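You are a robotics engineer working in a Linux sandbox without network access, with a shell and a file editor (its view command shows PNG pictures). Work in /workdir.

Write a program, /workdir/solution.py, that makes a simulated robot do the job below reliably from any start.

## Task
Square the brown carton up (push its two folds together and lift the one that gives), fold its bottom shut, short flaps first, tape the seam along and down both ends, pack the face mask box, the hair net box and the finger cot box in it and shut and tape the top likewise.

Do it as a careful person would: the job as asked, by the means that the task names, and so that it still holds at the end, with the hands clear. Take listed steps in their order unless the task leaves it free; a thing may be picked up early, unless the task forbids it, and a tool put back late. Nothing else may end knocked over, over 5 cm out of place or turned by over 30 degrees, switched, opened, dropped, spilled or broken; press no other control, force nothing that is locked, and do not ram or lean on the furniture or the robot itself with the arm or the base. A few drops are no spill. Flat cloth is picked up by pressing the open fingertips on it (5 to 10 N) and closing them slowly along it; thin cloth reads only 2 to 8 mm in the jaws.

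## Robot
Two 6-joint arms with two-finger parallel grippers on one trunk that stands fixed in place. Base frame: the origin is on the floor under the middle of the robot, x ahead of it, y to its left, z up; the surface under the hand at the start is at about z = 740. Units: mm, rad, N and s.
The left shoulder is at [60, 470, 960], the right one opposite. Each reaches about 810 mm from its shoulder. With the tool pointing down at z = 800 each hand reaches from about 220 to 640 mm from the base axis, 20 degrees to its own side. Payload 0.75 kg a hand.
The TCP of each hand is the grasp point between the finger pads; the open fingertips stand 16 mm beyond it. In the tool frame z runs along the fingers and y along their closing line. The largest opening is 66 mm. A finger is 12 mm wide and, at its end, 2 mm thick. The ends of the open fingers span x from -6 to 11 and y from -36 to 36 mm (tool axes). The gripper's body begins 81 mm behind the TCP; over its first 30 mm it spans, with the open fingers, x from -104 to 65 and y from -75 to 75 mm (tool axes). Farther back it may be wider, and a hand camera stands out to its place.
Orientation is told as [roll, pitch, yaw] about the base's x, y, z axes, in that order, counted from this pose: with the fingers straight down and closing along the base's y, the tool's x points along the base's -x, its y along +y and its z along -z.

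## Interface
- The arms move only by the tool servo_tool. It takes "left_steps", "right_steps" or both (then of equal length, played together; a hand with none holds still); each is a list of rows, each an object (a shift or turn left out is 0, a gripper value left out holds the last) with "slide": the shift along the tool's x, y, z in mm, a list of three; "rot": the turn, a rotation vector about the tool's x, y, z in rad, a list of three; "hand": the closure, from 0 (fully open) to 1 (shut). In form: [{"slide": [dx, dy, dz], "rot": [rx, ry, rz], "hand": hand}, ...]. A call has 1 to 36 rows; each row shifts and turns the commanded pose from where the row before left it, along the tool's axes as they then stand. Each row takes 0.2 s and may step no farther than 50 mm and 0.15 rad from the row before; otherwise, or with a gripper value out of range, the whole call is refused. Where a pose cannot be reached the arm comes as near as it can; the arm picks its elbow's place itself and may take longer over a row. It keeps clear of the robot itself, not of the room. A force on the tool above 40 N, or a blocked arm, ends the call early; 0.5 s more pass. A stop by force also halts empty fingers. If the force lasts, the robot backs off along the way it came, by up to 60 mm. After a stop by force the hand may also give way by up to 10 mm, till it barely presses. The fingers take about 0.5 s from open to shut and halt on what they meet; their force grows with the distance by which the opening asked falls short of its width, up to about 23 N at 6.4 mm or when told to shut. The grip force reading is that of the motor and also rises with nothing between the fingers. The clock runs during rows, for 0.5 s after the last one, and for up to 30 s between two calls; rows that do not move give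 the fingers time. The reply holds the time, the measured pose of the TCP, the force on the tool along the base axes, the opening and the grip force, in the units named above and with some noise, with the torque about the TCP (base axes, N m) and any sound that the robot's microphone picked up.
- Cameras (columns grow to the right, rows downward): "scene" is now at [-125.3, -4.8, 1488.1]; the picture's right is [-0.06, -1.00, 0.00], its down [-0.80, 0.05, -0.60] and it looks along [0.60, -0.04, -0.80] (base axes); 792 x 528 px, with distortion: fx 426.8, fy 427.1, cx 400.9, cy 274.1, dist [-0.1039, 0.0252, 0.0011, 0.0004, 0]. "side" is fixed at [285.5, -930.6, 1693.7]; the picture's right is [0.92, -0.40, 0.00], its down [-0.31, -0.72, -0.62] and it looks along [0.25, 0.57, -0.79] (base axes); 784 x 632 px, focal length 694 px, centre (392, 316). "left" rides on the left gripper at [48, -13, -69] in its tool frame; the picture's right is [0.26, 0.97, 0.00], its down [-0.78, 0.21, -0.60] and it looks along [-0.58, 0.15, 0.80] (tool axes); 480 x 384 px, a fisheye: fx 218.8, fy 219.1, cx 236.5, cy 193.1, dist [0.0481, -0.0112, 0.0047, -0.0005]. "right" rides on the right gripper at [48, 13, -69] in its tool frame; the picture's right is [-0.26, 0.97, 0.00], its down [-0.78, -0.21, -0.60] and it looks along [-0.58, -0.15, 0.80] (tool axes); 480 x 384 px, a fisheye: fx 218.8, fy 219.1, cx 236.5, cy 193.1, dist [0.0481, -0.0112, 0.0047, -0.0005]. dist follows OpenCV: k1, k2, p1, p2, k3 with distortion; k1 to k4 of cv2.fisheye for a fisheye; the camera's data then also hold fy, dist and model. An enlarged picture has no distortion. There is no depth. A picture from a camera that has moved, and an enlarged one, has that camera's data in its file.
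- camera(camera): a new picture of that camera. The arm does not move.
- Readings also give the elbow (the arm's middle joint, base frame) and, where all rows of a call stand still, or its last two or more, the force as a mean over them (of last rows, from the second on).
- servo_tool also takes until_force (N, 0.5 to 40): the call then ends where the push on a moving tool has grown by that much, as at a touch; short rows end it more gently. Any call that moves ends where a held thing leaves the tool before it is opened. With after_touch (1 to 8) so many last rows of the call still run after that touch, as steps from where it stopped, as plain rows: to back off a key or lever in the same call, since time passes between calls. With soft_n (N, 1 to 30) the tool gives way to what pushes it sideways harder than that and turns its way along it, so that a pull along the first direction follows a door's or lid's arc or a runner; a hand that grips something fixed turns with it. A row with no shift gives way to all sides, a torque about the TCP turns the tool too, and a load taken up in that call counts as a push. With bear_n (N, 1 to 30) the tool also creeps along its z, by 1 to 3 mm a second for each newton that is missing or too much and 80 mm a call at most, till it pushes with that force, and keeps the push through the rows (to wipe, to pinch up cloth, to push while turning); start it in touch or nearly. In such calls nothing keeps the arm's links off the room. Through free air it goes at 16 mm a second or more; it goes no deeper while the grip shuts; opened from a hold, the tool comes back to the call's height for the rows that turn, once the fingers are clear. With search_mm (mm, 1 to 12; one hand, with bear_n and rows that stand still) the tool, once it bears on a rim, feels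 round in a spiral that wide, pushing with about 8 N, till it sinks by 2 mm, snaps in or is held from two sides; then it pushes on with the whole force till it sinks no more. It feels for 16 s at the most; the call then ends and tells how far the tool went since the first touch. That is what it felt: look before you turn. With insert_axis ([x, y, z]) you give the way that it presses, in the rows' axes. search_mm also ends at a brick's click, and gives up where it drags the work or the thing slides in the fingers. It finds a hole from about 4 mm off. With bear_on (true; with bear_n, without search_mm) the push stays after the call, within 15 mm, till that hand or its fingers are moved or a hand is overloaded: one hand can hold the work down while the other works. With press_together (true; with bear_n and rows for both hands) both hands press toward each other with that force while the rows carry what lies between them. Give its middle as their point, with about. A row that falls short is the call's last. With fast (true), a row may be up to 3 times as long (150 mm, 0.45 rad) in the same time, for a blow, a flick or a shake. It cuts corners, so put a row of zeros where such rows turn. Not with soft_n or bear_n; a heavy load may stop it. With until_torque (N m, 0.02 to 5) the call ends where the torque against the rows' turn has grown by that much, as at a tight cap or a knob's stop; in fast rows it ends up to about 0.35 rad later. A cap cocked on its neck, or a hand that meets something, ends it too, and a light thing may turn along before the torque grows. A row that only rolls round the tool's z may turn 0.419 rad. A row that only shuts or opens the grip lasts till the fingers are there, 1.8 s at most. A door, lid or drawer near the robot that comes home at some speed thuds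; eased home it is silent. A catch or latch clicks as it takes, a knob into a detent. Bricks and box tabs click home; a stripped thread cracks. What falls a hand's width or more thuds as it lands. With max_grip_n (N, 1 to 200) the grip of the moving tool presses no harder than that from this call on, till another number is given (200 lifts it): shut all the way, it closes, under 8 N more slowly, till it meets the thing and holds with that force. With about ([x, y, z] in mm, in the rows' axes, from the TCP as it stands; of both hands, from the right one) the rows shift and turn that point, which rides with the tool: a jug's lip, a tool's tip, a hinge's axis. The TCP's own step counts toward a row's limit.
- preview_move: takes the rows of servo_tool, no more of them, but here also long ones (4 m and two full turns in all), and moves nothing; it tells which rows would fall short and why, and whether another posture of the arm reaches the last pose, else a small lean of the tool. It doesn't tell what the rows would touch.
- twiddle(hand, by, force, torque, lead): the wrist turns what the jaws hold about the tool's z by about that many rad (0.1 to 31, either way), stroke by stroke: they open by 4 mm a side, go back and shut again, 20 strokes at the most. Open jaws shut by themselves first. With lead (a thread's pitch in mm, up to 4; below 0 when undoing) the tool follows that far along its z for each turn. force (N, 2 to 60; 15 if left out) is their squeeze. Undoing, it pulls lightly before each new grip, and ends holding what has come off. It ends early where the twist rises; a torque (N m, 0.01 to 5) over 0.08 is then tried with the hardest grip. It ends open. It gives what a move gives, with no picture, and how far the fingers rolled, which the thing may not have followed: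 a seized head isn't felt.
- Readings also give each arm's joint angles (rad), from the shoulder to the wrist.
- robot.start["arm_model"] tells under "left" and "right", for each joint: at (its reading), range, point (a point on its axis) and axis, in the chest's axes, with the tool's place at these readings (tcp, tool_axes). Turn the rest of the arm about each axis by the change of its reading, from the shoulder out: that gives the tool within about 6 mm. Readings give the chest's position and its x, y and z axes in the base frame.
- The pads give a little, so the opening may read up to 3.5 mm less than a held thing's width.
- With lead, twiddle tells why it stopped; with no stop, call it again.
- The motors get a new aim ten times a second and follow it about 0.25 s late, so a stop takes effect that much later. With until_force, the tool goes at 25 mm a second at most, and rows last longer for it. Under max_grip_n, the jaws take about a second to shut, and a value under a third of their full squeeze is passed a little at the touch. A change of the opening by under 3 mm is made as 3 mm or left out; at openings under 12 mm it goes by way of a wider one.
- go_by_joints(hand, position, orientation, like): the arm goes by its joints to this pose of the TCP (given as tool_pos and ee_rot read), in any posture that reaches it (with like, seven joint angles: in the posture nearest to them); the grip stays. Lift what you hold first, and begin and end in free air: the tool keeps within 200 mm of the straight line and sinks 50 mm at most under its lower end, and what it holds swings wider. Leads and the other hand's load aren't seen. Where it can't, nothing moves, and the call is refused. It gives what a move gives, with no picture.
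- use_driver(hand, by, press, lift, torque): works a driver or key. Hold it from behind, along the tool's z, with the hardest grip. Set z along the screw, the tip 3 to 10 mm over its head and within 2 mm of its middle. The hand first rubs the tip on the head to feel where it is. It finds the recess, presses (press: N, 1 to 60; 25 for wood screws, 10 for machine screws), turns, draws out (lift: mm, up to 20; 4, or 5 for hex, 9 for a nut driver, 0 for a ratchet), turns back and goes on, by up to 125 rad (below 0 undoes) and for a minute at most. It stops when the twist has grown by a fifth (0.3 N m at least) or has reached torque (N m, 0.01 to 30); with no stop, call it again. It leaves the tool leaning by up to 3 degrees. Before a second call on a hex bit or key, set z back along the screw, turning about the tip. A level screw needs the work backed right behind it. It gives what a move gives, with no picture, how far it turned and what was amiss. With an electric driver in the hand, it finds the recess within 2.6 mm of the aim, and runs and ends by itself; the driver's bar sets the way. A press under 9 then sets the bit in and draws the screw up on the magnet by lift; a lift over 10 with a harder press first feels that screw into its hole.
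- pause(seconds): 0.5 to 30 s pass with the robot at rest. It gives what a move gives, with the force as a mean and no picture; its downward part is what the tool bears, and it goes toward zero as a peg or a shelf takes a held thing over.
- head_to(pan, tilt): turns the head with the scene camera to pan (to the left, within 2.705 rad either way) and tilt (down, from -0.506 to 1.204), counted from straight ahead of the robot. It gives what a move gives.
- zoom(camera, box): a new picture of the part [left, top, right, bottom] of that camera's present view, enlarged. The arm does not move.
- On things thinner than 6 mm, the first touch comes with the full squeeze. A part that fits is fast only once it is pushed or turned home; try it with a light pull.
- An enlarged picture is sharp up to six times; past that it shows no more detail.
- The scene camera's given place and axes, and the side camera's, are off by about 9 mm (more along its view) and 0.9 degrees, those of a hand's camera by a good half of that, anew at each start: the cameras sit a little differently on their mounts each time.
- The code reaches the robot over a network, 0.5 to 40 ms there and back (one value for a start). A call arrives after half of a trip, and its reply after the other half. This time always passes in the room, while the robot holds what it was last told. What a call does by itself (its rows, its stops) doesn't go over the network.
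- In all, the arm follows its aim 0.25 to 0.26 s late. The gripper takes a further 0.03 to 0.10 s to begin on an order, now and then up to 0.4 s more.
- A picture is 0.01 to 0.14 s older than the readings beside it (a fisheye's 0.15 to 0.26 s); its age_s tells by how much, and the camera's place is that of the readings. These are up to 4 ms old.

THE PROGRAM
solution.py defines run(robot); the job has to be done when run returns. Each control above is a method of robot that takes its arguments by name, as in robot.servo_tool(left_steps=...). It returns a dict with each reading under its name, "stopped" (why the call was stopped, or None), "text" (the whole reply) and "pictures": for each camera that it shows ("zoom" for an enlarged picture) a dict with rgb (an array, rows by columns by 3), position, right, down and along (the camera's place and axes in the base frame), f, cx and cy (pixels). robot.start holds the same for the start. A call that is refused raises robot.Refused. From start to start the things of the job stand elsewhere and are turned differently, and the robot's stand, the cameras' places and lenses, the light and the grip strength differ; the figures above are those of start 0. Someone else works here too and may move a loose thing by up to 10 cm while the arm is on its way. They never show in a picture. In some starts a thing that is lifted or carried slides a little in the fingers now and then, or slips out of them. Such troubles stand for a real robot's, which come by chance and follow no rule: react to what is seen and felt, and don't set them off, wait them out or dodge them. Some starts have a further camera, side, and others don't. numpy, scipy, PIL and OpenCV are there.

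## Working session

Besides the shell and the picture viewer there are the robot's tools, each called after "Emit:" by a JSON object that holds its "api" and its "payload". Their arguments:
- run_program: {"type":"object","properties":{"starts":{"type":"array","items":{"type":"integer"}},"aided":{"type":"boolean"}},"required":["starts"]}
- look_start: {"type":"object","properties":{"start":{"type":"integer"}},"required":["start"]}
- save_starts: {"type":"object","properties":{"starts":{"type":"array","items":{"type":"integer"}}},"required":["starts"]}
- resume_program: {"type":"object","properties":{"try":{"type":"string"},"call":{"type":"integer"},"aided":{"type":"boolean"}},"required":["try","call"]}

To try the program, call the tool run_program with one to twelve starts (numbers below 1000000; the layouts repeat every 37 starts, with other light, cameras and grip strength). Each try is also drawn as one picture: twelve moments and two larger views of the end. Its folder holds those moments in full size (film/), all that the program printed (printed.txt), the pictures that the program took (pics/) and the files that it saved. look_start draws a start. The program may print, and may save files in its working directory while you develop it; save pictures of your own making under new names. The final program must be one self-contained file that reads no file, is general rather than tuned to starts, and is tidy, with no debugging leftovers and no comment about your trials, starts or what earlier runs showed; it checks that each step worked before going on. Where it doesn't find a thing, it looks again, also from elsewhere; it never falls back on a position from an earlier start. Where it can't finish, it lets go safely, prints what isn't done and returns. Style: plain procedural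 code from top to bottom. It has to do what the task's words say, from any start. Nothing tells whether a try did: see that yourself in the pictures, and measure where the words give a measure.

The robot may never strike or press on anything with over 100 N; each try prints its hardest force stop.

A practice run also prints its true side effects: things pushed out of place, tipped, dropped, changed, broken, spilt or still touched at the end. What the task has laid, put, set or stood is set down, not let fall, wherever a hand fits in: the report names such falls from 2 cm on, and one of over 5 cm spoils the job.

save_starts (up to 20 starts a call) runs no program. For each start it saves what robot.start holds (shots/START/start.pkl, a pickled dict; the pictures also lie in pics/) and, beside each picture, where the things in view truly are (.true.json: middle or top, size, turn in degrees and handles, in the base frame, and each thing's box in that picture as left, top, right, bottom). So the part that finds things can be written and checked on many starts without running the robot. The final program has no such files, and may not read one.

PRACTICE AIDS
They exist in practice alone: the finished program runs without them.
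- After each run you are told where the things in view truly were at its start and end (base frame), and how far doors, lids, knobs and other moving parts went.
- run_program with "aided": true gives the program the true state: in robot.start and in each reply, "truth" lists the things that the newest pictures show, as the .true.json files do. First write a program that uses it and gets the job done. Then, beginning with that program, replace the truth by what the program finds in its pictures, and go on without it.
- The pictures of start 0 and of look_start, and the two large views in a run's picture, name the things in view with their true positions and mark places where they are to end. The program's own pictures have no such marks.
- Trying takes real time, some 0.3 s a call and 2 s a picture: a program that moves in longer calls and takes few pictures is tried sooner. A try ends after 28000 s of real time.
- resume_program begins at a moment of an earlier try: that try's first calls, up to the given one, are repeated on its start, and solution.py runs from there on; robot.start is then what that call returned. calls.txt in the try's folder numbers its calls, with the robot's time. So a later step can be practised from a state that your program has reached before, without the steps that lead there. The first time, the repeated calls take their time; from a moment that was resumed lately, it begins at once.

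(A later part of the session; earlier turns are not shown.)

```bash
cd /workdir; cat dev/v.py; cat dev/f.py
```

```text
# ---------------------------------------------------------------- pictures

TINTS = {'card': (51, 32, 0.135), 'tape': (58, 11, 0.47), 'red': (0, 22, 0.45),
         'face mask': (224, 20, 0.33), 'hair net': (291, 30, 0.3), 'finger cot': (81, 11, 0.42)}
CORNERS = vec(*[(i, j, k) for i in (-1, 1) for j in (-1, 1) for k in (-1, 1)])


def corners(block):
    return block[0] + CORNERS * block[2] @ block[1]


def project(pic, P):
    """Pixels of base-frame points in a picture."""
    d = (P - pic['position']) @ np.array([pic['right'], pic['down'], pic['along']]).T
    xy, k = d[..., :2] / np.maximum(d[..., 2:], 5), pic.get('dist')
    if pic.get('model') == 'fisheye':
        r = np.linalg.norm(d[..., :2], axis=-1, keepdims=True) + 1e-9
        t = np.arctan2(r, d[..., 2:])
        xy = d[..., :2] / r * t * np.polyval([*k[::-1], 1], t * t)
    elif k is not None:
        xy = xy * np.polyval([k[1], k[0], 1], (xy * xy).sum(-1, keepdims=True))
    return xy * (pic['f'], pic.get('fy', pic['f'])) + (pic['cx'], pic['cy'])


def pixels(rows, columns):
    return np.dstack(np.meshgrid(np.arange(columns), np.arange(rows)))


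def rays(pic, uv):
    """Directions of the pixels of an undistorted picture."""
    return (uv - vec(pic['cx'], pic['cy'])) / pic['f'] @ np.array([pic['right'], pic['down']]) + pic['along']


def on_level(pic, uv, z):
    d = rays(pic, uv)
    return pic['position'] + d * (z - pic['position'][2]) / d[..., 2:]


def moved(pic, x):
    """A camera shifted by x[:3] and turned by x[3:] degrees."""
    R = rotm(np.radians(x[3:]))
    return dict(pic, position=pic['position'] + x[:3], **{k: R @ pic[k] for k in ('right', 'down', 'along')})


def sampled(pic, image, P):
    """An image's values at the points P, of shape (rows, columns, 3); zero outside it."""
    return cv2.remap(image, project(pic, P).astype(np.float32), None, cv2.INTER_LINEAR)


def table_grid(xs, ys, z=TABLE):
    return np.dstack([*np.meshgrid(xs, ys, indexing='ij'), np.full((len(xs), len(ys)), z)])


def table_colour(pic):
    """The colour of the table, which is the palest wide thing in view."""
    rgb = sampled(pic, pic['rgb'], table_grid(np.arange(340, 680, 8), np.arange(-750, 150, 8))).reshape(-1, 3)
    rgb = rgb[rgb[:, 2] > 25]
    return np.median(rgb[rgb[:, 2] >= np.percentile(rgb[:, 2], 80)], axis=0)


def developed(pic, white, spheres):
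    """Adds hue, chroma and lightness against the table, and where the robot doesn't block the view."""
    rgb = cv2.GaussianBlur(pic['rgb'].astype(np.float32), (0, 0), 1.0) / np.float32(white) + 0.05
    u, v = np.log(rgb[..., 0] / rgb[..., 1]), np.log(rgb[..., 1] / rgb[..., 2])
    pic = dict(pic, smooth=cv2.GaussianBlur(np.float32(pic['rgb']), (0, 0), 0.6), hue=np.degrees(np.arctan2(v, u)), chroma=np.hypot(u, v), light=rgb.max(2))
    ahead = on_level(pic, pixels(*u.shape), 865)[..., 0] - 25 * (pic['position'][0] > 0)
    arms = np.uint8(ahead < 180)
    for ball in spheres:
        d = ball[:3] - pic['position']
        if d @ pic['along'] > ball[3]:
            cv2.circle(arms, np.int32(project(pic, ball[:3])), int(pic['f'] * ball[3] * np.linalg.norm(d) / (d @ pic['along']) ** 2), 1, -1)
    grey = np.uint8((pic['light'] < 0.6) & (tinted(pic, 'card') < 0.3) & (pic['chroma'] < 0.3))
    hidden = (arms & cv2.morphologyEx(grey, cv2.MORPH_OPEN, np.ones((5, 5))) > 0) | (pic['rgb'].max(2) == 0)
    pic['clear'] = 1 - cv2.dilate(np.float32(hidden | (ahead < 140)), np.ones((7, 7)))
    return pic


def tinted(pic, *names):
    """How surely each pixel has one of the named colours."""
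    found = 0
    for hue, spread, chroma in (TINTS[name] for name in names):
        near = np.abs((pic['hue'] - hue + 180) % 360 - 180) < spread
        found = np.maximum(found, near * np.clip((pic['chroma'] / chroma - 0.65) / 0.7, 0, 1))
    return np.float32(found)


def face_table():
    """Turns the head to the table and notes the scene camera's data and the table's colour in it."""
    take(S['robot'].head_to(pan=-0.17, tilt=0.9))
    pic = take(S['robot'].camera(camera='scene'))['pictures']['scene']
    S['white']['scene'], S['head'] = table_colour(pic), dict(pic, rgb=pic['rgb'].shape[1::-1])


def look(points):
    """An enlarged picture of the scene camera round the points."""
    u = project(S['head'], points)
    box = np.clip([u.min(0) - 8, u.max(0) + 8], [(0, 0), (60, 60)], [np.subtract(S['head']['rgb'], 60), S['head']['rgb']])
    pic = take(S['robot'].zoom(camera='scene', box=box.ravel().astype(int).tolist()))['pictures']['zoom']
    spheres = np.vstack([balls(h, joints(h), held=False) for h in HANDS]) + vec(0, 0, 0, 22)
    return developed(moved(pic, S['scene']), S['white']['scene'], spheres)


def hand_view(hand):
    """A hand camera's picture without its distortion, centred a little ahead of the fingertips."""
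    raw = take(S['robot'].camera(camera=hand))['pictures'][hand]
    p, R = read_pose(hand)
    A = frame(R @ vec(-0.3, 0, 0.95), y=-R[:, 0])
    pic = dict(position=vec(*raw['position']), right=A[:, 0], down=A[:, 1], along=A[:, 2], f=250.0, cx=352.0, cy=192.0)
    pic['rgb'] = sampled(raw, raw['rgb'], pic['position'] + rays(pic, pixels(448, 704)))
    fingers = np.vstack([np.linspace((2, s * (width(hand) / 2 + 1), 13, 9), (-2, s * (width(hand) / 2 + 15), -40, 22), 12) for s in (-1, 1)])
    fingers[:, :3] = p + fingers[:, :3] @ R.T
    if hand not in S['white']:
        S['white'][hand] = table_colour(raw)
    other = HANDS[hand == 'left']
    return developed(pic, S['white'][hand], np.vstack([fingers, balls(other, joints(other), held=False) + vec(0, 0, 0, 10)]))


def hand_camera_error(hand, q, pic, mount, bias):
    """The shift and turn of a hand's camera, at the joint readings q, that come from its mount and the joints' offsets."""
    (p0, R0), (p, R) = tool_at(hand, q), tool_at(hand, q + bias)
    return p + R @ (R0.T @ (pic['position'] - p0) + mount[:3]) - pic['position'], R @ rotm(np.radians(mount[3:])) @ R0.T


def hand_look(hand):
    pic = hand_view(hand)
    shift, R = hand_camera_error(hand, joints(hand) - S['bias'][hand], pic, S['mount'][hand], S['bias'][hand])
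    return moved(pic, np.r_[shift, np.degrees(rotv(R))])


# ---------------------------------------------------------------- fitting shapes to pictures

def rim(shapes, covers):
    """Points on the outline of convex shapes, each given by its corners' pixels, where no cover hides it.
    Each point is told by two corners and its share of the way between them; the outward normals follow."""
    U, starts = np.vstack(shapes + covers), np.cumsum([0] + [len(u) for u in shapes + covers])
    hulls = [k + cv2.convexHull(np.float32(u), returnPoints=False).ravel() for k, u in zip(starts, shapes + covers)]
    normals = [(U[np.roll(h, -1)] - U[h]) @ vec((0, -1), (1, 0)) for h in hulls]
    rows = [(i, j, (k + 0.5) / count, *unit(n)) for h, normal in zip(hulls[:len(shapes)], normals) for i, j, n in zip(h, np.roll(h, -1), normal)
            for count in [min(80, int(np.linalg.norm(n) / 6 + 0.6))] for k in range(count)]
    i, j, t, n = (part.squeeze() for part in np.hsplit(np.array(rows + [(0, 0, 0, 0, 0)] * 2), [1, 2, 3]))
    i, j, t = i.astype(int), j.astype(int), t[:, None]
    keep = n.any(1)
    for k, (h, normal) in enumerate(zip(hulls, normals)):
        for out in (0.2, 4) if k < len(shapes) else (-5, 5):
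            keep &= ((U[i] + (U[j] - U[i]) * t + n * out) @ normal.T > (U[h] * normal).sum(1)).any(1)
    return i[keep], j[keep], t[keep], n[keep]


def edges(pic, seen, u, n, reach):
    """How far from each pixel u along its normal the seen patch ends (nan if it doesn't), and whether the view is clear there."""
    def along(image, steps):
        return cv2.remap(image, np.float32(u[:, None] + n[:, None] * steps[..., None]), None, cv2.INTER_LINEAR)

    w = 3 + reach // 6
    s = np.arange(-reach - w, reach + w + 1)
    total, hidden = np.cumsum(along(seen, s), 1), np.cumsum(1 - along(pic['clear'], s), 1)
    clear = hidden[:, 2 * w:] - hidden[:, :-2 * w] < 0.5
    step = (2 * total[:, w:-w] - total[:, :-2 * w] - total[:, 2 * w:]) / w * clear
    best = (step * (1 - 0.4 * np.abs(s[w:-w]) / reach)).argmax(1)
    fine = (best - reach + 0.5)[:, None] + np.arange(-4.5, 5.6, 0.5)
    rgb = along(pic['smooth'], fine)
    rise = np.maximum(np.diff((rgb * (rgb[:, -1:] - rgb[:, :1])).sum(2)), 1e-4)[:, 4:-4] ** 3
    off = (rise * (fine[:, 4:-5] + 0.25)).sum(1) / rise.sum(1)
    return np.where(step[np.arange(len(u)), best] > 0.4, off, np.nan), clear[:, reach]


def fit(pic, seen, draw, x0, spread, reaches=(24, 12, 6, 3), covers=lambda x: []):
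    """Changes x till the shapes draw(x) have the outline of what is seen; spread tells how far each number may be off.
    Returns x, the weight matrix of what the picture tells about it, and the share of the outline that disagrees."""
    x, spread = vec(*x0), vec(*spread)
    for reach in np.repeat(reaches, 2):
        i, j, t, n = rim(draw(x), covers(x))
        if len(i) < 12:
            return x, np.zeros((len(x), len(x))), 1.0
        U = np.array([np.vstack(draw(x + d)) for d in np.vstack([x * 0, np.diag(spread / 100)])])
        u = U[:, i] + (U[:, j] - U[:, i]) * t
        off, clear = edges(pic, seen, u[0], n, reach)
        J, found, off, change = ((u[1:] - u[0]) * n).sum(2).T * 100, np.isfinite(off), np.nan_to_num(off), x * 0
        for scale in (reach, reach / 2, reach / 4, reach / 4):
            left = off - J @ change
            trust = found / (1 + (left / scale) ** 2) ** 2 / (4 + reach)
            weight = J.T * trust @ J
            change = np.linalg.solve(weight + np.eye(len(x)), J.T * trust @ off - (x - x0) / spread)
        x += change * spread
    return x, weight / np.outer(spread, spread), 1 - (found & (np.abs(left) < 3.5)).sum() / ((clear | found).sum() + 3)


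def seek(pic, seen, draw, x0, z, yaws):
    """The shift along the table and the turn, of x0's first three numbers, that best lay draw(x) over what is seen."""
    small, tried = cv2.resize((seen - 0.3) * pic['clear'], None, fx=0.2, fy=0.2, interpolation=cv2.INTER_AREA), []
    h, w = small.shape
    for yaw in yaws:
        x, shape = vec(*x0[:2], x0[2] + yaw, *x0[3:]), np.zeros_like(small)
        for u in draw(x):
            cv2.fillConvexPoly(shape, cv2.convexHull(np.int32(u * 1.6 - 3)), 1, shift=3)
        _, best, _, at = cv2.minMaxLoc(cv2.matchTemplate(np.pad(small, ((h // 2,), (w // 2,))), shape, cv2.TM_CCORR))
        x[:2] = on_level(pic, project(pic, vec(*x[:2], z)) + (at - vec(w // 2, h // 2)) * 5, z)[:2]
        tried.append((best * (1 - abs(yaw) / 4000), x))
    return max(tried, key=lambda t: t[0])[1]


def drawn(pic, solids):
    return [project(pic, P) for P in solids]

# ---------------------------------------------------------------- finding things

WHOLE_TABLE = vec(*[(x, y, z) for x in (170, 720) for y in (-800, 420) for z in (TABLE, TABLE + 60)])
BOXES = {'face mask': vec(115, 52, 42), 'hair net': vec(105, 50, 38), 'finger cot': vec(90, 46, 34)}


def level(d):
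    return np.column_stack([d, np.cross(Z, d), Z])


def carton_solids(c, e, across, shear, upper, lower):
    """Walls and flaps round a middle. The flaps' angles go left, right, front, back; the upper ones lie toward e x across."""
    up, d, solids = np.cross(e, across), e * cos(shear) + across * sin(shear), []
    walls = ((-d, -e * 120, 85, 47), (d, e * 120, 85, 47), (e, -d * 85, 120, 51), (-e, d * 85, 120, 51))
    for (along, mid, length, half), *folds in zip(walls, upper, lower):
        out = np.cross(along, up)
        mid = c + mid + out * 1.75
        solids.append(corners(slab(mid, [along, up, out], (length, half, 1.75))))
        for end, deg in zip((up, -up), folds):
            flap = end * cos(deg) - out * sin(deg)
            solids.append(corners(slab(mid + end * half + flap * 43, [along, flap, end * sin(deg) + out * cos(deg)], (length - 3, 43, 1.75))))
    return solids


def lying_solids(x, y, yaw, shear=2, creased=0):
    return carton_solids(vec(x, y, TABLE + 3.5 + 85 * sin(shear)), heading(yaw), Z, shear, (creased, 0, 0, 0), (0, 0, 0, 0))


def standing_solids(z, x, y, yaw, shear, *upper):
    """The carton with its middle at the height z, standing on its flaps or on its shut bottom."""
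    return carton_solids(vec(x, y, z), heading(yaw), heading(yaw + 90), shear, upper, [90 * (z == UPRIGHT)] * 4)


def gun_solids(hub, axes):
    roll = vec(*[(55 * cos(d), 55 * sin(d), w) for d in range(0, 360, 15) for w in (-24, 25)])
    handle = vec(*[(u, -27 + v * i, w * j) for u in (-187, -57) for v, w in ((12, 12), (8, 16)) for i in (-1, 1) for j in (-1, 1)])
    return [hub + P @ axes.T for P in (roll, handle)]


def gun_covers(hub, axes):
    """The run of tape from the roll to the roller, and the side plate; they hide parts of the roll."""
    strand = vec(*[(u, v, w) for u, v in ((44, 32), (97, -60), (105, -30)) for w in (-24, 25)])
    plate = vec(*[(u, v, w) for u, v in ((-69, 12), (36, 12), (115, -58), (104, -69), (-69, -44)) for w in (-29, -26)])
    return [hub + P @ axes.T for P in (strand, plate)]


def box_block(name, x, y, yaw, foot=4, pitch=0, roll=0):
    half, axes = size_of(name) / 2, level(heading(yaw)) @ turn(Y, pitch) @ turn(X, roll)
    return slab((x, y, TABLE + foot + half[2]), axes.T, half)


def tray_block(x, y, yaw):
    return upright((x, y, TABLE + 5.5), heading(yaw), (85, 145, 5.5))


def card_in(pic):
    return np.maximum(tinted(pic, 'card') - tinted(pic, 'tape'), 0)


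def gun_in(pic):
    return cv2.morphologyEx(tinted(pic, 'red', 'tape'), cv2.MORPH_CLOSE, np.ones((7, 7)))


def tray_in(pic):
    return np.maximum(np.float32(pic['light'] < 0.55), tinted(pic, *BOXES))


def box_in(pic, name, z=TABLE + 40):
    """The hull of the largest patch of a box's colour, bridging its white labels; the box is at about the height z."""
    near = on_level(pic, pixels(*pic['hue'].shape), z)[..., 0] < 740
    colour = cv2.morphologyEx(np.uint8((tinted(pic, name) > 0.4) & near), cv2.MORPH_OPEN, np.ones((2, 2)))
    pieces = cv2.connectedComponents(colour)[1]
    colour *= np.bincount(pieces.ravel())[pieces] > 0.01 * colour.sum()
    gap = int(np.clip(22 * pic['f'] / (pic['position'][2] - z), 3, 70))
    count, patch = cv2.connectedComponents(cv2.dilate(colour, np.ones((gap, gap))))
    mask = np.zeros(colour.shape, np.float32)
    if count > 1:
        cv2.fillConvexPoly(mask, cv2.convexHull(cv2.findNonZero(colour * (patch == np.bincount(patch[colour > 0]).argmax()))), 1)
    return mask


def around(solids, mm):
    return np.vstack([P + vec(i, j, 0) * mm for P in solids for i in (-1, 1) for j in (-1, 1)])


def viewpoints(hand, c, count):
    """Joint angles, as unlike each other as can be, from which a hand's camera looks at a point of the table."""
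    other = HANDS[hand == 'left']
    rng, there, found = np.random.default_rng(len(S['place'])), balls(other, S['q'][other]), [S['q'][hand]]
    for _ in range(4000):
        camera = c + unit(rng.normal(0, 1, 3) + Z * 1.3 + homeward(hand, c) * 0.4) * rng.uniform(330, 480)
        R = frame(c - camera, y=rng.normal(0, 1, 3)) @ turn(Y, 12)
        q = arm_joints(hand, camera - R @ vec(48, 0, -69), R)
        if margin(q) > 0.15 and q[2] < 2.3 and q[4] > 0.3 and abs(q[3]) < 1.5 and abs(q[5]) < 2.2 and camera[2] > TABLE + 240 and camera[0] > 200:
            if clearance(balls(hand, q), there) > 60:
                found.append(q)
    found, chosen = np.array(found), [S['q'][hand]]
    for _ in range(count):
        chosen.append(found[np.linalg.norm((found[:, None] - chosen) * vec(2, 2, 2, 1.5, 2, 0.7), axis=2).min(1).argmax()])
    way = [chosen.pop(0)]
    while chosen:
        way.append(chosen.pop(int(np.argmin([np.abs(q - way[-1]).max() for q in chosen]))))
    return way[1:]


def locate(name, solids, seen_in, spread=(), rest=(), covers=lambda x: [], free=HANDS, hand=None, most=0.35):
    """Fits solids(x), where x begins with a place and a turn on the table, to a picture of a thing. It looks where the thing last was,
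    then over the whole table with the free hands out of the way, then with their cameras."""
    known = name in S['place']
    x0 = np.r_[S['place'].get(name, (420, -150, 0)), rest]
    for eye in [hand] * known + ['wide'] + list(free):
        if eye == 'wide':
            park(*free)
            hand, known, pic = None, False, look(WHOLE_TABLE)
        elif eye and not known:
            travel(eye, viewpoints(eye, vec(*x0[:2], TABLE), 1)[0], rest=3)
        if eye != 'wide':
            pic = hand_look(eye) if eye else look(around(solids(x0), 110))
        x = x0
        for yaws in [range(-24, 25, 8)] if known else [range(-180, 180, 20), range(-180, 180, 10)]:
            x = seek(pic, seen_in(pic), lambda x: drawn(pic, solids(x)), x, np.mean(solids(x0)[0][:, 2]), yaws)
        if eye not in HANDS:
            pic = look(around(solids(x), 25))
        x, weight, bad = fit(pic, seen_in(pic), lambda x: drawn(pic, solids(x)), x, (20, 20, 6, *spread), covers=lambda x: drawn(pic, covers(x)))
        doubt = np.sqrt(np.diag(np.linalg.inv(weight + np.diag(vec(20, 20, 6, *spread) ** -2)))); seen_note(name, eye, pic, solids(x), seen_in, x, bad, doubt)
        if bad < most and doubt[:2].max() < 4:
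            S['place'][name], S['picture'] = x[:3], pic
            return x
    raise Failed('the %s cannot be seen' % name)


def find_flat(**options):
    """The middle and the long direction of the flat carton; its short upper wall lies at the near end of that direction."""
    new = 'carton' not in S['place']
    depth, most = (1, 0.4) if S['scene'].any() else (15, 0.7)
    x = locate('carton', lambda x: lying_solids(*x[:3]) + S['head']['along'] * x[3], card_in, (depth,), (0,), most=most, **options)
    c, e = vec(*x[:2], TABLE), heading(x[2])
    if new:
        across = np.outer(np.r_[60:130:4, -130:-60:4], np.cross(Z, e))[:, None]
        slots = [sampled(S['picture'], S['picture']['light'], c + Z * 12 + across + np.outer(np.arange(-20, 21) + s, e)) for s in (-35, 35)]
        dips = [np.mean(np.median(slot, 1) - slot.min(1)) for slot in slots]
        if dips[1] > dips[0]:
            S['place']['carton'] = x[:3] + Z * 180
            return find_flat(**options)
    S['things']['carton'] = upright(c, e, (207, 137, 14))
    return c, e


def find_tube():
    """The middle and the long direction of the lying tube, and the angle of its short walls to the table."""
    x = locate('carton', lambda x: lying_solids(*x), card_in, (8, 12), (85, 42))
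    c, e = vec(*x[:2], TABLE + 3.5 + 85 * sin(x[3])), heading(x[2])
    S['things']['carton'] = upright(c, e, (125 + 85 * abs(cos(x[3])), 137, 90))
    return c, e, x[3]


def find_standing(z, flaps, **options):
    """The middle and the long direction of the standing carton, the angle between its walls, and how far its flaps are folded."""
    x = locate('carton', lambda x: standing_solids(z, *x), card_in, (5, 8, 8, 4, 4), (88, *flaps), most=0.5, **options)
    return vec(*x[:2], z), heading(x[2]), x[3], x[4:]


def lying_gun(place):
    return vec(*place[:2], TABLE + 29), level(heading(place[2]))


def gun_blocks(place):
    hub, u, v = lying_gun(place)[0], heading(place[2]), heading(place[2] + 90)
    return {'gun': upright(hub, u, (52, 52, 27)), 'gun handle': upright(hub - u * 120 - v * 27, u, (67, 12, 17)),
            'gun nose': upright(hub + u * 85 - v * 42, u, (32, 27, 27))}


def find_gun(**options):
    """The hub of the lying gun and the direction from its handle to its nose."""
    x = locate('tape gun', lambda x: gun_solids(*lying_gun(x)), gun_in, covers=lambda x: gun_covers(*lying_gun(x))[:1], most=0.6, **options)
    S['things'].update(gun_blocks(x))
    return lying_gun(x)[0], heading(x[2])


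def find_box(name, **options):
    """The middle and the long direction of a box; one that has fallen may lie higher and tilted."""
    spread = (12, 8, 8) if name in S['fallen'] else (1, 0.5, 0.5)
    x = locate(name + ' box', lambda x: [corners(box_block(name, *x))], lambda pic: box_in(pic, name), spread, (4, 0, 0), most=0.5, **options)
    S['things'][name] = box_block(name, *x)
    return S['things'][name][0], heading(x[2])


def find_things():
    """Notes where the gun, the boxes and their tray are."""
    find_gun()
    boxes = [find_box(name) for name in BOXES]
    x = np.r_[np.mean([b[0] for b in boxes], 0)[:2], azimuth(boxes[1][1])]
    pic = look(around([corners(tray_block(*x))], 50))
    fitted, _, bad = fit(pic, tray_in(pic), lambda x: drawn(pic, [corners(tray_block(*x))]), x, (25, 25, 8), (48, 24, 12, 6)); seen_note('tray', None, pic, [corners(tray_block(*fitted))], tray_in, fitted, bad, fitted - x)
    S['things']['tray'] = tray_block(*(fitted if bad < 0.5 else x))
    S['things'].pop('clutter', None)


def hovering(at, find, hover, hand=None, free=HANDS):
    """Brings the hands over a thing that was just found, again if it has been moved meanwhile. A named hand's camera has the last word."""
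    for _ in range(5):
        hover(*at)
        before, stood, at = at, np.hstack(list(S['q'].values())), find(free=free, hand=hand)
        if np.linalg.norm(at[0] - before[0]) + 100 * np.linalg.norm(at[1] - before[1]) < (20 if hand else 7):
            if np.any(stood != np.hstack(list(S['q'].values()))):
                hover(*before)
            return at if hand else before
    raise Failed('a thing does not stay where it is')
```

```bash
cd /workdir; cat dev/cal.py; cat dev/s1.py
```

```text
# ---------------------------------------------------------------- calibration

def camera_error(view, x):
    """How a camera must be moved to see the flat carton where it was taken to lie, given the errors x of robot and carton."""
    hand, q, pic, flat, batch = view
    shift, R = x[:3], rotm(np.radians(x[3:6]))
    if hand:
        mount, bias = x[6:30].reshape(2, 2, 6)[HANDS.index(hand)]
        shift, R = hand_camera_error(hand, q, pic, mount, np.radians(bias))
    dx, dy, yaw = x[30 + 3 * batch:][:3]
    back, arm = turn(Z, -yaw), pic['position'] - vec(*flat[:2], 0)
    return np.r_[back @ (arm + shift - vec(dx, dy, 0)) - arm, np.degrees(rotv(back @ R))]


def adjust(views):
    """Finds the scene camera's error, and each arm's camera error and joint offsets, that explain all views of the flat carton."""
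    spread = np.r_[[7.5] * 3, [0.5] * 3, np.tile([4, 4, 6] + [0.35] * 3 + [0.8] * 3 + [2.5] * 3, 2), np.tile([30, 30, 5], views[-1][4] + 1)]
    x = spread * 0
    for reaches, leeway in (((48, 24, 12, 6), 20), ((12, 6, 3), 8), ((3,), 8)):
        sightings = []
        for view in views:
            pic, solids = view[2], lying_solids(*view[3])
            seen, weight, bad = fit(pic, card_in(pic), lambda d: drawn(moved(pic, d), solids), camera_error(view, x),
                                    np.repeat((leeway, leeway / 5), 3), reaches)
            doubt = np.linalg.inv(weight + np.eye(6) * 1e-4) + np.diag([0.3] * 3 + [0.005] * 3)
            if bad < 0.3:
                sightings.append((view, seen, np.linalg.cholesky(np.linalg.inv(doubt)).T))
        counts = [sum(s[0][0] == eye for s in sightings) for eye in (None, *HANDS)]
        if np.less(counts, (1, 3, 3)).any():
            return None

        def misfit(x):
            off = np.array([weight @ (camera_error(view, x) - seen) for view, seen, weight in sightings])
            size = (off * off).sum(1, keepdims=True) / 4 + 1e-9
            return np.r_[x / spread / 2, (off * np.sqrt(np.log1p(size) / size)).ravel()]

        x = least_squares(misfit, x, x_scale=spread, ftol=1e-4).x
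    cal_note(x, views, sightings, misfit)
    return x


def survey(views):
    """Adds views of the flat carton from all three cameras to the earlier ones, and calibrates arms and cameras by them."""
    for _ in range(3):
        c, e = find_flat()
        flat, batch = S['place']['carton'], views[-1][4] + 1 if views else 0
        new = [(None, None, moved(look(around(lying_solids(*flat), 30)), -S['scene']), flat, batch)]
        for h in HANDS:
            for q in viewpoints(h, c, 7):
                travel(h, q, grip=66, rest=3, pace=0.12)
                pic = hand_view(h)
                new.append((h, joints(h) - S['bias'][h], pic, flat, batch))
            park(h)
        c2, e2 = find_flat()
        x = adjust(views + new) if np.linalg.norm(c2 - c) + 200 * np.linalg.norm(e2 - e) < 5 else None
        if x is not None:
            views += new
            S['scene'] = x[:6]
            for h, (mount, bias) in zip(HANDS, x[6:30].reshape(2, 2, 6)):
                S['q'][h] = S['q'][h] + np.radians(bias) - S['bias'][h]
                S['mount'][h], S['bias'][h] = mount, np.radians(bias)
            return
    raise Failed('the cameras cannot be calibrated')

# ---------------------------------------------------------------- choosing where to work

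def place_change(a, b):
    """The shift and the shorter turn, in degrees, from one place on the table to another."""
    return vec(b[0] - a[0], b[1] - a[1], (b[2] - a[2] + 180) % 360 - 180)


def footprint(c, e, half):
    """Points on the table along the sides of an oblong, as balls without size."""
    rim = vec(*[(i, j, 0) for t in np.linspace(-1, 1, 15) for s in (-1, 1) for i, j in ((t, s), (s, t))]) * (*half, 0)
    return np.column_stack([vec(*c[:2], TABLE + 9) + rim @ level(e).T, np.zeros(len(rim))])


def room_for(c, e, half):
    """How far an oblong on the table stays from the other things on it."""
    return gap_to(footprint(c, e, half), [(p, A, h + Z * 30) for name, (p, A, h) in S['things'].items() if name not in ('carton', *FIXED)])


def map_table():
    """Notes which spots belong to the table's top, which is paler than the floor beyond its edges."""
    pic = look(WHOLE_TABLE)
    S['table'] = cv2.medianBlur(np.uint8(sampled(pic, pic['light'], table_grid(np.arange(0, 900, 5), np.arange(-900, 600, 5))) > 0.56), 7)


def on_table(points):
    cells = np.int32((vec(*points)[:, :2] + (-8, 900)) / 5)
    return bool(S['table'][tuple(np.clip(cells, 0, np.subtract(S['table'].shape, 1)).T)].all())


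def best_of(places, cost, merit):
    """The place with the highest merit, which is 1 at most, less its cost."""
    best = (-99, None)
    for place in sorted(places, key=cost):
        if 1 - cost(place) <= best[0]:
            break
        value = 1
        for part in merit(place):
            value = min(value, part)
            if value - cost(place) <= best[0]:
                break
        best = max(best, (value - cost(place), place), key=lambda b: b[0])
    return best[1]


def work_place():
    """Where the standing carton is within both arms' reach, on the table and clear of the tray."""
    def cost(place):
        return (((vec(*place) - (365, -195, -65)) / (110, 90, 14)) ** 2).sum()

    def merit(place):
        c, e = vec(*place[:2], UPRIGHT), heading(place[2])
        yield 1 if on_table([c - X * 62]) else -9
        yield (room_for(c, e, (128, 93)) + 4) / 24
        yield ease('left', [squeeze('left', lean(-e, 82), c + Z * 24, e, gap) for gap in (0, 35)], 0)[0]

    x, y, yaw = best_of([(x, y, yaw) for x in range(325, 470, 10) for y in range(-275, -130, 10) for yaw in range(-74, -55, 3)], cost, merit); plan_note('work', (x, y, yaw), cost, merit)
    return vec(x, y, 0), heading(yaw)


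def squaring_place(flat, c2, e2):
    """Where the flat carton is best squared up, which may be where it lies, and how far it is to slide along as it opens."""
    def cost(place):
        away = np.linalg.norm(place_change(flat, place) * (1, 1, 3))
        return (((vec(*place) - (385, -200, -85, 65)) / (350, 250, 70, 120)) ** 2).sum() + (away > 0) * (0.12 + away / 2000)

    def merit(place):
        c, e = vec(*place[:2], TABLE), heading(place[2])
        fold, shift, tube = c - e * 205, place[3], c + e * (place[3] - 85) + Z * 88.5
        yield 1 if on_table([c + e * s - X * 45 for s in (-170, 170)]) and c[0] - 137 * abs(e[1]) - 205 * abs(e[0]) > 190 else -9
        yield (room_for(c, e, (207, 137)) + 12) / 24
        yield ease('left', squaring_poses('left', fold, e, shift), 0)[0]
        yield ease('right', squaring_poses('right', fold, e, shift)[:2], 0)[0]
        yield ease('right', squaring_poses('right', fold, e, shift)[2:], 66)[0]
        yield ease('left', creasing_poses(tube, e), 0)[0]
        for h in HANDS:
            yield best_roll(h, standing_rolls(h), standing_stations(tube, e, 86, c2, e2)[::2])[0]

    places = [tuple(flat)] + [(x, y, yaw) for x in range(330, 530, 20) for y in range(-330, -90, 15) for yaw in range(-112, -55, 8)]
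    best = best_of([(*place, shift) for place in places for shift in (65, 85, 105)], cost, merit); plan_note('square', best, cost, merit)
    return best[:3], best[3]


# ---------------------------------------------------------------- squaring up and standing

def drag_way(start, goal):
    """Places through which the flat carton can slide to its goal without meeting anything."""
    goal = start + place_change(start, goal)

    def room(a, b):
        return min(room_for(x, heading(x[2]), (207, 137)) for x in np.linspace(a, b, 12)[1:])

    rng = np.random.default_rng(0)
    ways = [[goal]] + [[start + (goal - start) * rng.random() + rng.normal(0, 1, 3) * (45, 45, 12), goal] for _ in range(120)]
    enough = min(15, room(start, start), room(goal, goal))
    return max(ways, key=lambda way: min(enough, *map(room, [start] + way, way)) - np.abs(np.diff([start] + way, axis=0) * (1, 1, 3)).sum() / 100 - len(way))


def pressing(hand, spot, place, z, facing):
    """The pose with the fingertips z above a spot of the flat carton; the hand is turned as it would be with the carton at facing."""
    p, far = (vec(*x[:2], TABLE + z) + level(heading(x[2])) @ vec(*spot, 0) for x in (place, facing))
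    return tip(p, lean(homeward(hand, far), np.interp(math.hypot(far[0] - 60, far[1] - 470), (630, 750), (0, 40)) * (hand == 'left')))


def drag(goal):
    """Slides the flat carton toward a place under the right fingertips; or, if it is near, turns it under those of both hands."""
    def on(hand, x, z):
        return pressing(hand, spots[hand], x, z, x if turning else S['place']['carton'])

    def play(places, z, **options):
        move(**{h: [on(h, x, z) for x in places] for h in spots}, **options)

    def comfort(spot):
        ends = [here + np.clip(change, -most, most) * t for t in (0, 1)]
        return min(0.4, *(ease('left', [pressing('left', spot, x, z, x) for z in (70, 8)], 0)[0] for x in ends)) + abs(spot[0]) / 1000

    here, most = S['place']['carton'], vec(15, 15, 35)
    change = place_change(here, goal)
    turning = np.linalg.norm(change[:2]) < max(12, 2 * abs(change[2])) and abs(change[2]) > 2.5
    spots = {'left': max(((-180, 0), (-160, 100), (-90, 110), (-160, -100)), key=comfort), 'right': (130, 0)} if turning else {'right': (15, 0)}
    hovering((vec(*here[:2], TABLE), heading(here[2])), find_flat, lambda c, e: [travel(h, on(h, S['place']['carton'], 60), grip=0) for h in spots])
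    start = S['place']['carton']
    way = [start + np.clip(change, -most, most)] if turning else drag_way(start, vec(*goal[:2], start[2]))
    play([start], 22)
    play([start], 8, step=5, rest=1, push={h: -Z * 5 for h in spots})
    for x, x2 in zip([start] + way, way):
        lead = {h: unit(on(h, x2, 0)[0] - on(h, x, 0)[0]) * 2 - Z * 5 for h in spots}
        play([x], 8, push=lead)
        play(np.linspace(x, x2, 6), 8, step=12, spin=0.06, rest=2)
    play(way[-1:], 16, rest=1, push={h: NOTHING for h in spots})
    play(way[-1:], 70)
    S['place']['carton'], S['things']['carton'] = way[-1], upright((*way[-1][:2], TABLE), heading(way[-1][2]), (207, 137, 14))
    park(*spots)


def lay_out(c2, e2):
    """Slides the flat carton till it lies well for squaring up; returns how far it is to slide along as it opens."""
    for _ in range(10):
        find_flat()
        goal, shift = squaring_place(S['place']['carton'], c2, e2)
        if np.abs(place_change(S['place']['carton'], goal) / (6, 6, 2.5)).max() < 1:
            break
        drag(goal)
    return shift


def slant(e, deg):
    """Tool axes with the fingers pointing down and, by deg, toward e; the jaws close along e."""
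    return frame(e * sin(deg) - Z * cos(deg), x=np.cross(e, Z))


def stopping(fold, e, s, z, deg):
    """The left hand's pose with its shut fingertips s beyond the left fold and z above the table."""
    return tip(fold + e * (s - 2) + Z * z, slant(e, deg))


def hooking(fold, e, s, z, half=33):
    """The right hand's pose with its outer fingertip, half from the TCP, s beyond the left fold and z above the table."""
    R = slant(e, -10)
    return tip(fold + e * s + Z * z, R, (2.5, half * np.sign(R[:, 1] @ e), 16))


def squaring_poses(hand, fold, e, shift):
    """The outermost poses of a hand in squaring up, from where it hovers."""
    if hand == 'left':
        return [stopping(fold, e, *s) for s in ((-12, 45, 24), (-8, 1, 24), (shift - 2, 1, 44), (shift - 28, 8, 32), (shift - 28, 50, 40), (shift - 60, 100, 40))]
    return [hooking(fold, e, *s) for s in ((428, 45, 0), (428, 0, 0), (418, 11), (shift + 160, 155))]


def touch_table(hand, at):
    """Lowers shut fingertips on the table; returns how much higher than reckoned they stand."""
    go(hand, shifted(at, Z * 8))
    go(hand, shifted(at, -Z * 2), step=4, rest=2, push=-Z * 4)
    p, R = pose(hand)
    go(hand, shifted(at, Z * 35), push=NOTHING)
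    return min((p + R @ vec(x, y, 16))[2] for x in (-3.5, 8.5) for y in (-2, 2)) - TABLE


def square_up(shift, height, newtons):
    """Pushes the folds together, lifts the right one till the tube stands square, and keeps hold of it there."""
    def hover(c, e):
        for h in HANDS:
            enter(h, squaring_poses(h, c - e * 205, e, shift), grip=0)

    def stop(s, z, deg=24):
        return stopping(fold, e, s, z, deg)

    def hook(s, z):
        return hooking(fold, e, s, z + lift)

    def strut(deg, newtons):
        return {'left': e * (newtons * cos(deg) + 1) - Z * 2, 'right': -newtons * (e * cos(deg) + Z * sin(deg))}

    def check():
        if abs((lag('left') - lag('right')) @ e - snug) > 25:
            move([aim('left')], [shifted(hook(440, 30), lag('left') * (-1, -1, 0))], step=12, push={h: NOTHING for h in HANDS})
            move([shifted(aim('left'), Z * 60 - e * 10)], [shifted(aim('right'), Z * 60)])
            raise Failed('the carton does not open')

    c, e = hovering(find_flat(), find_flat, hover)
    fold = c - e * 205
    lift = touch_table('right', hooking(fold, e, 428, 0, 0)); note('touch %.1f' % lift)
    move([stop(-14, 25)], [hook(424, 35)], grip={'right': 66})
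    move([stop(-12, 5)], [hook(422, 15)], step=8)
    move([stop(-10, 1)], [hook(420, height)], step=3, rest=1, push={'left': -Z * 2})
    move([stop(0, 1)], [hook(412, height)], step=3, rest=1)
    z = height
    for _ in range(8):
        high = z - lag('right')[2] - height
        if abs(high) < 0.8:
            break
        z -= np.clip(high * 0.7, -1.5, 1.5)
        go('right', hook(412, z), rest=1)
    move([stop(0, 1)], [hook(410, z)], rest=2, push=strut(0, newtons)); note('pressed z%.1f' % (z - lag('right')[2]), HANDS)
    snug = np.clip((lag('left') - lag('right')) @ e, -10, 10)
    move([stop(0, 1)], [hook(410, 26)], step=4, rest=2); note('lifted', HANDS)
    last = vec(7, 0, 24)
    for *now, newtons in ((20, 0, 24, 10), (35, 0, 24, 6), (60, shift - 35, 30, 2), (75, shift, 40, 2), (93, shift, 44, 2)):
        if now[0] < 70:
            check()
        way = np.linspace(last, now, 4)[1:]
        move([stop(s - 2 * (d > 35), 1.5, t) for d, s, t in way], [hook(s + 240 + 170 * cos(d), 4.5 + 170 * sin(d)) for d, s, t in way],
             step=10, push=strut(now[0], newtons))
        last = now; note('arc %d %.0f' % (now[0], (lag('left') - lag('right')) @ e - snug), HANDS)
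    go('right', aim('right'), rest=1, push=strut(93, 13)['right'])
    go('left', *[stop(shift - s, z, deg) for s, z, deg in ((16, 3, 38), (28, 8, 32), (28, 50, 40), (60, 100, 40))], step=20, push=NOTHING)
    for angles, newtons in (((105,), 6), ((112, 118), 3), ((105, 94), 4)):
        go('right', *[hook(shift + 240 + 170 * cos(d), 4.5 + 170 * sin(d)) for d in angles], step=10, push=-Z * newtons - e); note('over')
    go('right', aim('right'), rest=1, push=-Z * 14)
    return fold + e * (shift + 120) + Z * 88.5, e


def creasing(c, e, deg, off):
    """The left hand's pose with its fingertips off the lying tube's left bottom flap, when that is folded in by deg."""
    a = np.cross(Z, e)
    out, swing = -e * cos(deg) - a * sin(deg), np.interp(deg, (0, 45, 90), (0, 10, 35))
    return tip(c - e * 121.75 - a * 47 + (e * sin(deg) - a * cos(deg)) * 68 + out * off + Z * 15, lean(-e * cos(swing) - a * sin(swing), 75))


def creasing_poses(c, e):
    return [creasing(c, e, *s) for s in ((0, 40), (45, 4), (90, 4))]


def lock_square(c, e):
    """Creases the left bottom flap of the lying tube inward, which keeps the tube from falling flat again."""
    a = np.cross(Z, e)
    S['things']['carton'], S['place']['carton'] = upright(c, e, (128, 137, 90)), vec(*c[:2], azimuth(e))
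    enter('left', creasing_poses(c, e))
    go('left', creasing(c, e, 0, 15))
    go('left', *[creasing(c, e, d, 4) for d in (0, 15, 30, 45)], step=15, push=(e + a) * 2.5)
    go('left', *[creasing(c, e, d, 4) for d in (60, 75, 90)], step=12, rest=2, push=a * 4.5); note('locked', HANDS)
    go('left', *[creasing(c, e, d, 10) for d in (70, 50, 25, 0)], creasing(c, e, 0, 40), step=25, push=NOTHING)
    go('right', shifted(aim('right'), Z * 30), step=8, push=NOTHING)
    go('right', shifted(aim('right'), Z * 40 + e * 60)); note('free')


def squeeze(hand, R, p, e, gap):
    """The pose with a hand's fingertips gap away from its end wall, on the line through p along e."""
    d = e * SIDE[hand]
    return tip(p - d * (123.5 + gap), R, (2.5 + np.clip(R[:, 0] @ d * 30, -6, 6), 0, 16))


def turning_stations(p, e, p2, e2, height):
    """The squeezed line's point and direction, the share of the turn done and the fingers' gap, from before lifting to after setting down."""
    up, up2 = vec(*p[:2], height), vec(*p2[:2], height)
    return [(p, e, 0, 35)] + [(up + (up2 - up) * t, unit(e + (e2 - e) * t), t, 0) for t in np.linspace(0, 1, 13)] + [(p2, e2, 1, 30)]


def best_roll(hand, rolls, stations):
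    """The ease and the first joint angles of the best of a hand's rolls, and that roll; a roll gives the tool's axes along the turn."""
    best = (-99,)
    for roll in rolls:
        if best[0] < 1:
            tried = ease(hand, [squeeze(hand, roll(e, t), p, e, gap) for p, e, t, gap in stations])
            best = best if tried[0] <= best[0] else (*tried, roll)
    return best


def turn_over(rolls, stations):
    """Squeezes the end walls, turns the carton in the air and sets it down."""
    def play(stations, newtons=None, **options):
        way = {h: [squeeze(h, chosen[h](e, t), p, e, gap) for p, e, t, gap in stations] for h in HANDS}
        move(**way, push=None if newtons is None else {h: stations[-1][1] * SIDE[h] * newtons for h in HANDS}, **options)

    (p, e, *_), *air, (p2, e2, *_) = stations
    chosen = {}
    for h in HANDS:
        value, q, chosen[h] = best_roll(h, rolls[h], stations); say('roll %s %d %.2f' % (h, rolls[h].index(chosen[h]), value))
        if q is None:
            raise Failed('the %s arm cannot turn the carton here' % h)
        travel(h, q)
    play([(p, e, 0, 12)])
    settle(*HANDS)
    play([(p, e, 0, 0)], step=5, rest=1); note('near', HANDS)
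    play([(p, e, 0, 0)], 9, rest=2); note('pinch', HANDS)
    play(air[:1], step=15); note('up')
    for k in (1, 5, 9):
        play(air[k:k + 4], 9, step=15, spin=0.1)
    note('rolled', HANDS)
    play([(p2 + Z * 25, e2, 1, 0)], step=15)
    play([(p2 - Z * 2, e2, 1, 0)], step=6, rest=1); note('low', HANDS)
    play([(p2 - Z * 2, e2, 1, 3)], 0, rest=2)
    play([(p2 + Z * 5, e2, 1, 20), (p2 + Z * 40, e2, 1, 30)], step=10); note('free')


def standing_rolls(hand):
    firsts = (90, 60) if hand == 'left' else (90, 60, 30, 0, -20)
    return [lambda e, t, first=first: turn(e, first - 90 * t) @ lean(-e * SIDE[hand], 90) for first in firsts]


def standing_stations(c, e, shear, c2, e2):
    return turning_stations(c + Z * 40 + e * 40 * cos(shear), e, vec(*c2[:2], BOTTOM_UP) + np.cross(Z, e2) * 40, e2, 955)


def stand_up(c2, e2):
    """Stands the lying tube on its top flaps at the work place."""
    park(*HANDS)
    c, e, shear = find_tube()
    if shear < 70:
        raise Failed('the carton does not stay square')
    move([aim('left')], [aim('right')], grip={'left': 60, 'right': 60})
    turn_over({h: standing_rolls(h) for h in HANDS}, standing_stations(c, e, shear, c2, e2))
    S['things']['carton'], S['place']['carton'] = upright(vec(*c2[:2], BOTTOM_UP), e2, (126, 90, 137)), vec(*c2[:2], azimuth(e2))
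```

```bash
cd /workdir; cat dev/t1.py; cat dev/dbg.py | head -120; free -g; nproc; for s in 3 17 5 21 35 20 8 31 26 12 10 19; do echo "$s: $(grep -c . runs/085_start$s/calls.txt) calls; cal: $(grep -c '^.*CAL' runs/085_start$s/notes.txt 2>/dev/null)"; done
```

```text
def retried(times, action, *arguments):
    for left in range(times)[::-1]:
        try:
            return action(*arguments)
        except Failed as why:
            if not left:
                raise
            print('once more, because', why); say(S['n'], 'AGAIN', why)


def prepare():
    S['things']['clutter'] = upright((450, 0, TABLE), X, (300, 900, 70))
    park(*HANDS)
    face_table()
    views = []
    for _ in range(2):
        survey(views)
        find_things()
        map_table()
        S['work'] = work_place()
        lay_out(*S['work'])
    S['rest'] = gun_rest()


def square(grips):
    park(*HANDS)
    lock_square(*square_up(lay_out(*S['work']), *next(grips)))


def shut(z, creased):
    park(*HANDS)
    c, e, shear, flaps = find_standing(z, (42 * creased, 0, 0, 0))
    fold_short_flaps(c, e, creased)
    fold_long_flaps(c, e)
    park('right')
    S['tacked'] = False


def test(robot):
    if 'STATE' in globals():
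        restore(robot)
        exec(PATCH)
    else:
        begin(robot)
    stages = [prepare, lambda: retried(4, square, iter(((10, 15), (8.5, 20), (11.5, 18), (10, 22)))), lambda: stand_up(*S['work']), lambda: shut(BOTTOM_UP, True),
              lambda: retried(3, tape, BOTTOM_UP, 'rest'), lambda: flip(*S['work']), lambda: [retried(5, pack, name) for name in BOXES if name not in S['packed']],
              lambda: shut(UPRIGHT, False), lambda: retried(3, tape, UPRIGHT, 'home'), lambda: park(*HANDS)]
    first = S.get('stage', -1) + 1
    for S['stage'] in range(first, LAST_STAGE + 1):
        say(S.get('n', 0), 'MARK', S['stage'])
        stages[S['stage']]()
    print('done')


LAST_STAGE, PATCH = 9, ''

import pickle, os, warnings
warnings.simplefilter('ignore')
LOG = []
np.set_printoptions(suppress=True, linewidth=200)
CAL = {11: {'left': ([-2.5, 3.5, 3.8, -.6, .4, 0], [-.76, .08, -.77, 1.17, 2.25, 2.62]), 'right': ([.3, .1, -8, -.1, .2, -.1], [-.15, -.21, .19, .71, -.04, -4.69])},
       36: {'left': ([5, -.9, -1.4, -.1, -.5, .1], [.33, .66, -.87, -.75, .37, -.86]), 'right': ([2.5, 4.1, -8.2, 0, -.4, 0], [.53, -.33, .62, -.02, -1.82, 2.93])},
       33: {'left': ([.4, 1.7, -4.4, .1, -.7, -.1], [-1.18, -.37, -.09, 3.51, .57, -.05]), 'right': ([-3, 5.2, 3.2, .6, -.2, .1], [2.34, -.94, 1.34, -5.34, -2.64, 1.6])}}


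def use_cal(n):
    for h in HANDS:
        S['mount'][h], S['bias'][h] = vec(*CAL[n][h][0]), np.radians(CAL[n][h][1])
        resync(h)


def log_reply(r):
    S['n'] = S.get('n', 0) + 1
    LOG.append(({k: v for k, v in r.items() if k != 'pictures'}, None, pickle.dumps({k: v for k, v in S.items() if k not in ('robot', 'last', 'pics', 'truth', 'picture', 'known')})))
    if 'truth' in r:
        S['truth'] = r['truth']
        S.setdefault('known', {}).update({t['name']: t for t in r['truth']})
    for x in r.get('text', '').split('\n'):
        if 'out of reach' in x:
            say('REACH', S['n'], x[:5], x[x.find('(row'):][:70])
    if r.get('stopped'):
        say('STOP', S['n'], r['stopped'])
    for k in r:
        if 'heard' in k or 'short' in k:
            say('[%s]' % (r[k] if k == 'heard' else k))


def snap(cam, box=None):
    r = take(S['robot'].camera(camera=cam) if box is None else S['robot'].zoom(camera=cam, box=[int(v) for v in box]))
    return r['pictures'][cam if box is None else 'zoom']


def truth(name=None):
    t = {x['name'].replace('brown carton ', ''): x for x in S.get('truth') or S['robot'].start.get('truth', [])}
    return t if name is None else t.get(name)


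def angles():
    t = truth()
    return ' '.join('%s=%.0f' % (''.join(w[0] for w in n.split()[:2]), x['now']) for n, x in sorted(t.items()) if 'now' in x)


def st(tag, hands=HANDS):
    out = '%d %s' % (S.get('n', 0), tag)
    for h in hands:
        p, R = pose(h)
        out += ' | %s p%s e%s r%.1f F%s w%.0f' % (h[0], np.round(p).astype(int), np.round(p - aim(h)[0]).astype(int), np.degrees(np.linalg.norm(rotv(R @ aim(h)[1].T))), np.round(force(h)).astype(int), width(h))
    say(' '.join(out.split()).replace('[ ', '['))


def save_log():
    pickle.dump(LOG, open('log.pkl', 'wb')); open('notes.txt', 'w').write('\n'.join(SAID) + '\n')


def view(c, half=170, cam='side'):
    if 'cam_' + cam not in S:
        S['cam_' + cam] = {k: v for k, v in (S['robot'].start.get('pictures', {}).get(cam) or snap(cam)).items() if k != 'rgb'}
    u = project(S['cam_' + cam], c)
    return snap(cam, [max(0, u[0] - half), max(0, u[1] - half * 0.8), min(784, u[0] + half), min(632 if cam == 'side' else 528, u[1] + half * 0.8)])


def restore(robot):
    import base64
    S.update(pickle.loads(base64.b64decode(STATE)))
    S['robot'], S['last'] = robot, robot.start
    if 'left_tool_pos' not in robot.start:
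        S['last'] = pickle.loads(base64.b64decode(LAST))


def run(robot):
    try:
        test(robot)
    except Failed as why:
        print('FAILED', S.get('n'), why); say('FAILED', why)
    finally:
        save_log()



def true_carton():
    """Centre, axes (left to right, front to back, top to bottom), shear, flap angles from the truth."""
    t = truth()
    shear = next(t[n]['now'] if n != 'back wall' else 180 - t[n]['now'] for n in ('left wall', 'right wall', 'back wall') if n in t)
    d = vec(math.cos(math.radians(shear)), math.sin(math.radians(shear)), 0)
    A, B = [], []
    for name, along, mid, half in (('front', X, -d * 85, 51), ('right', d, X * 120, 47), ('back', -X, d * 85, 51), ('left', -d, -X * 120, 47)):
        mid = mid + np.cross(along, Z) * 1.75
        if name + ' wall' in t:
            A.append(mid); B.append(t[name + ' wall']['centre'])
        for end, s in (('top', -1), ('bottom', 1)):
            if '%s %s flap' % (name, end) in t:
                A.append(mid + Z * s * half); B.append(t['%s %s flap' % (name, end)]['pivot'])
    A, B = np.array(A), np.array(B, float)
    R = Rotation.align_vectors(B - B.mean(0), A - A.mean(0))[0].as_matrix()
    return B.mean(0) - R @ A.mean(0), R, shear


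def cs():
    c, R, shear = true_carton()
    t = truth()
    f = lambda end: '/'.join('%.0f' % t['%s %s flap' % (n, end)]['now'] if '%s %s flap' % (n, end) in t else '-' for n in ('left', 'right', 'front', 'back'))
    return 'c%s yaw%.0f e_z%.2f b%s sh%.0f B%s T%s' % (c.round().astype(int), math.degrees(math.atan2(R[1, 0], R[0, 0])), R[2, 0], R[:, 2].round(2), shear, f('bottom'), f('top'))


def short():
    s = cs()
    return s[:s.index('e_z')] + s[s.index('sh'):]


def stand():
    """Centre and level axes of the standing carton, e towards the right and a away from the robot."""
    c, C, th = true_carton()
    e = unit(C[:, 0] * vec(1, 1, 0))
    e = e if e[1] < 0 else -e
    return c, e, np.cross(Z, e)
               total        used        free      shared  buff/cache   available
Mem:               3           0           3           0           0           3
Swap:              0           0           0
2
3: 122 calls; cal: 
17: 106 calls; cal: 
5: 676 calls; cal: 2
21: 690 calls; cal: 2
35: 779 calls; cal: 2
20: 673 calls; cal: 2
8: 824 calls; cal: 2
31: 703 calls; cal: 2
26: 743 calls; cal: 2
12: 57 calls; cal: 1
10: 856 calls; cal: 2
19: 548 calls; cal: 2
```

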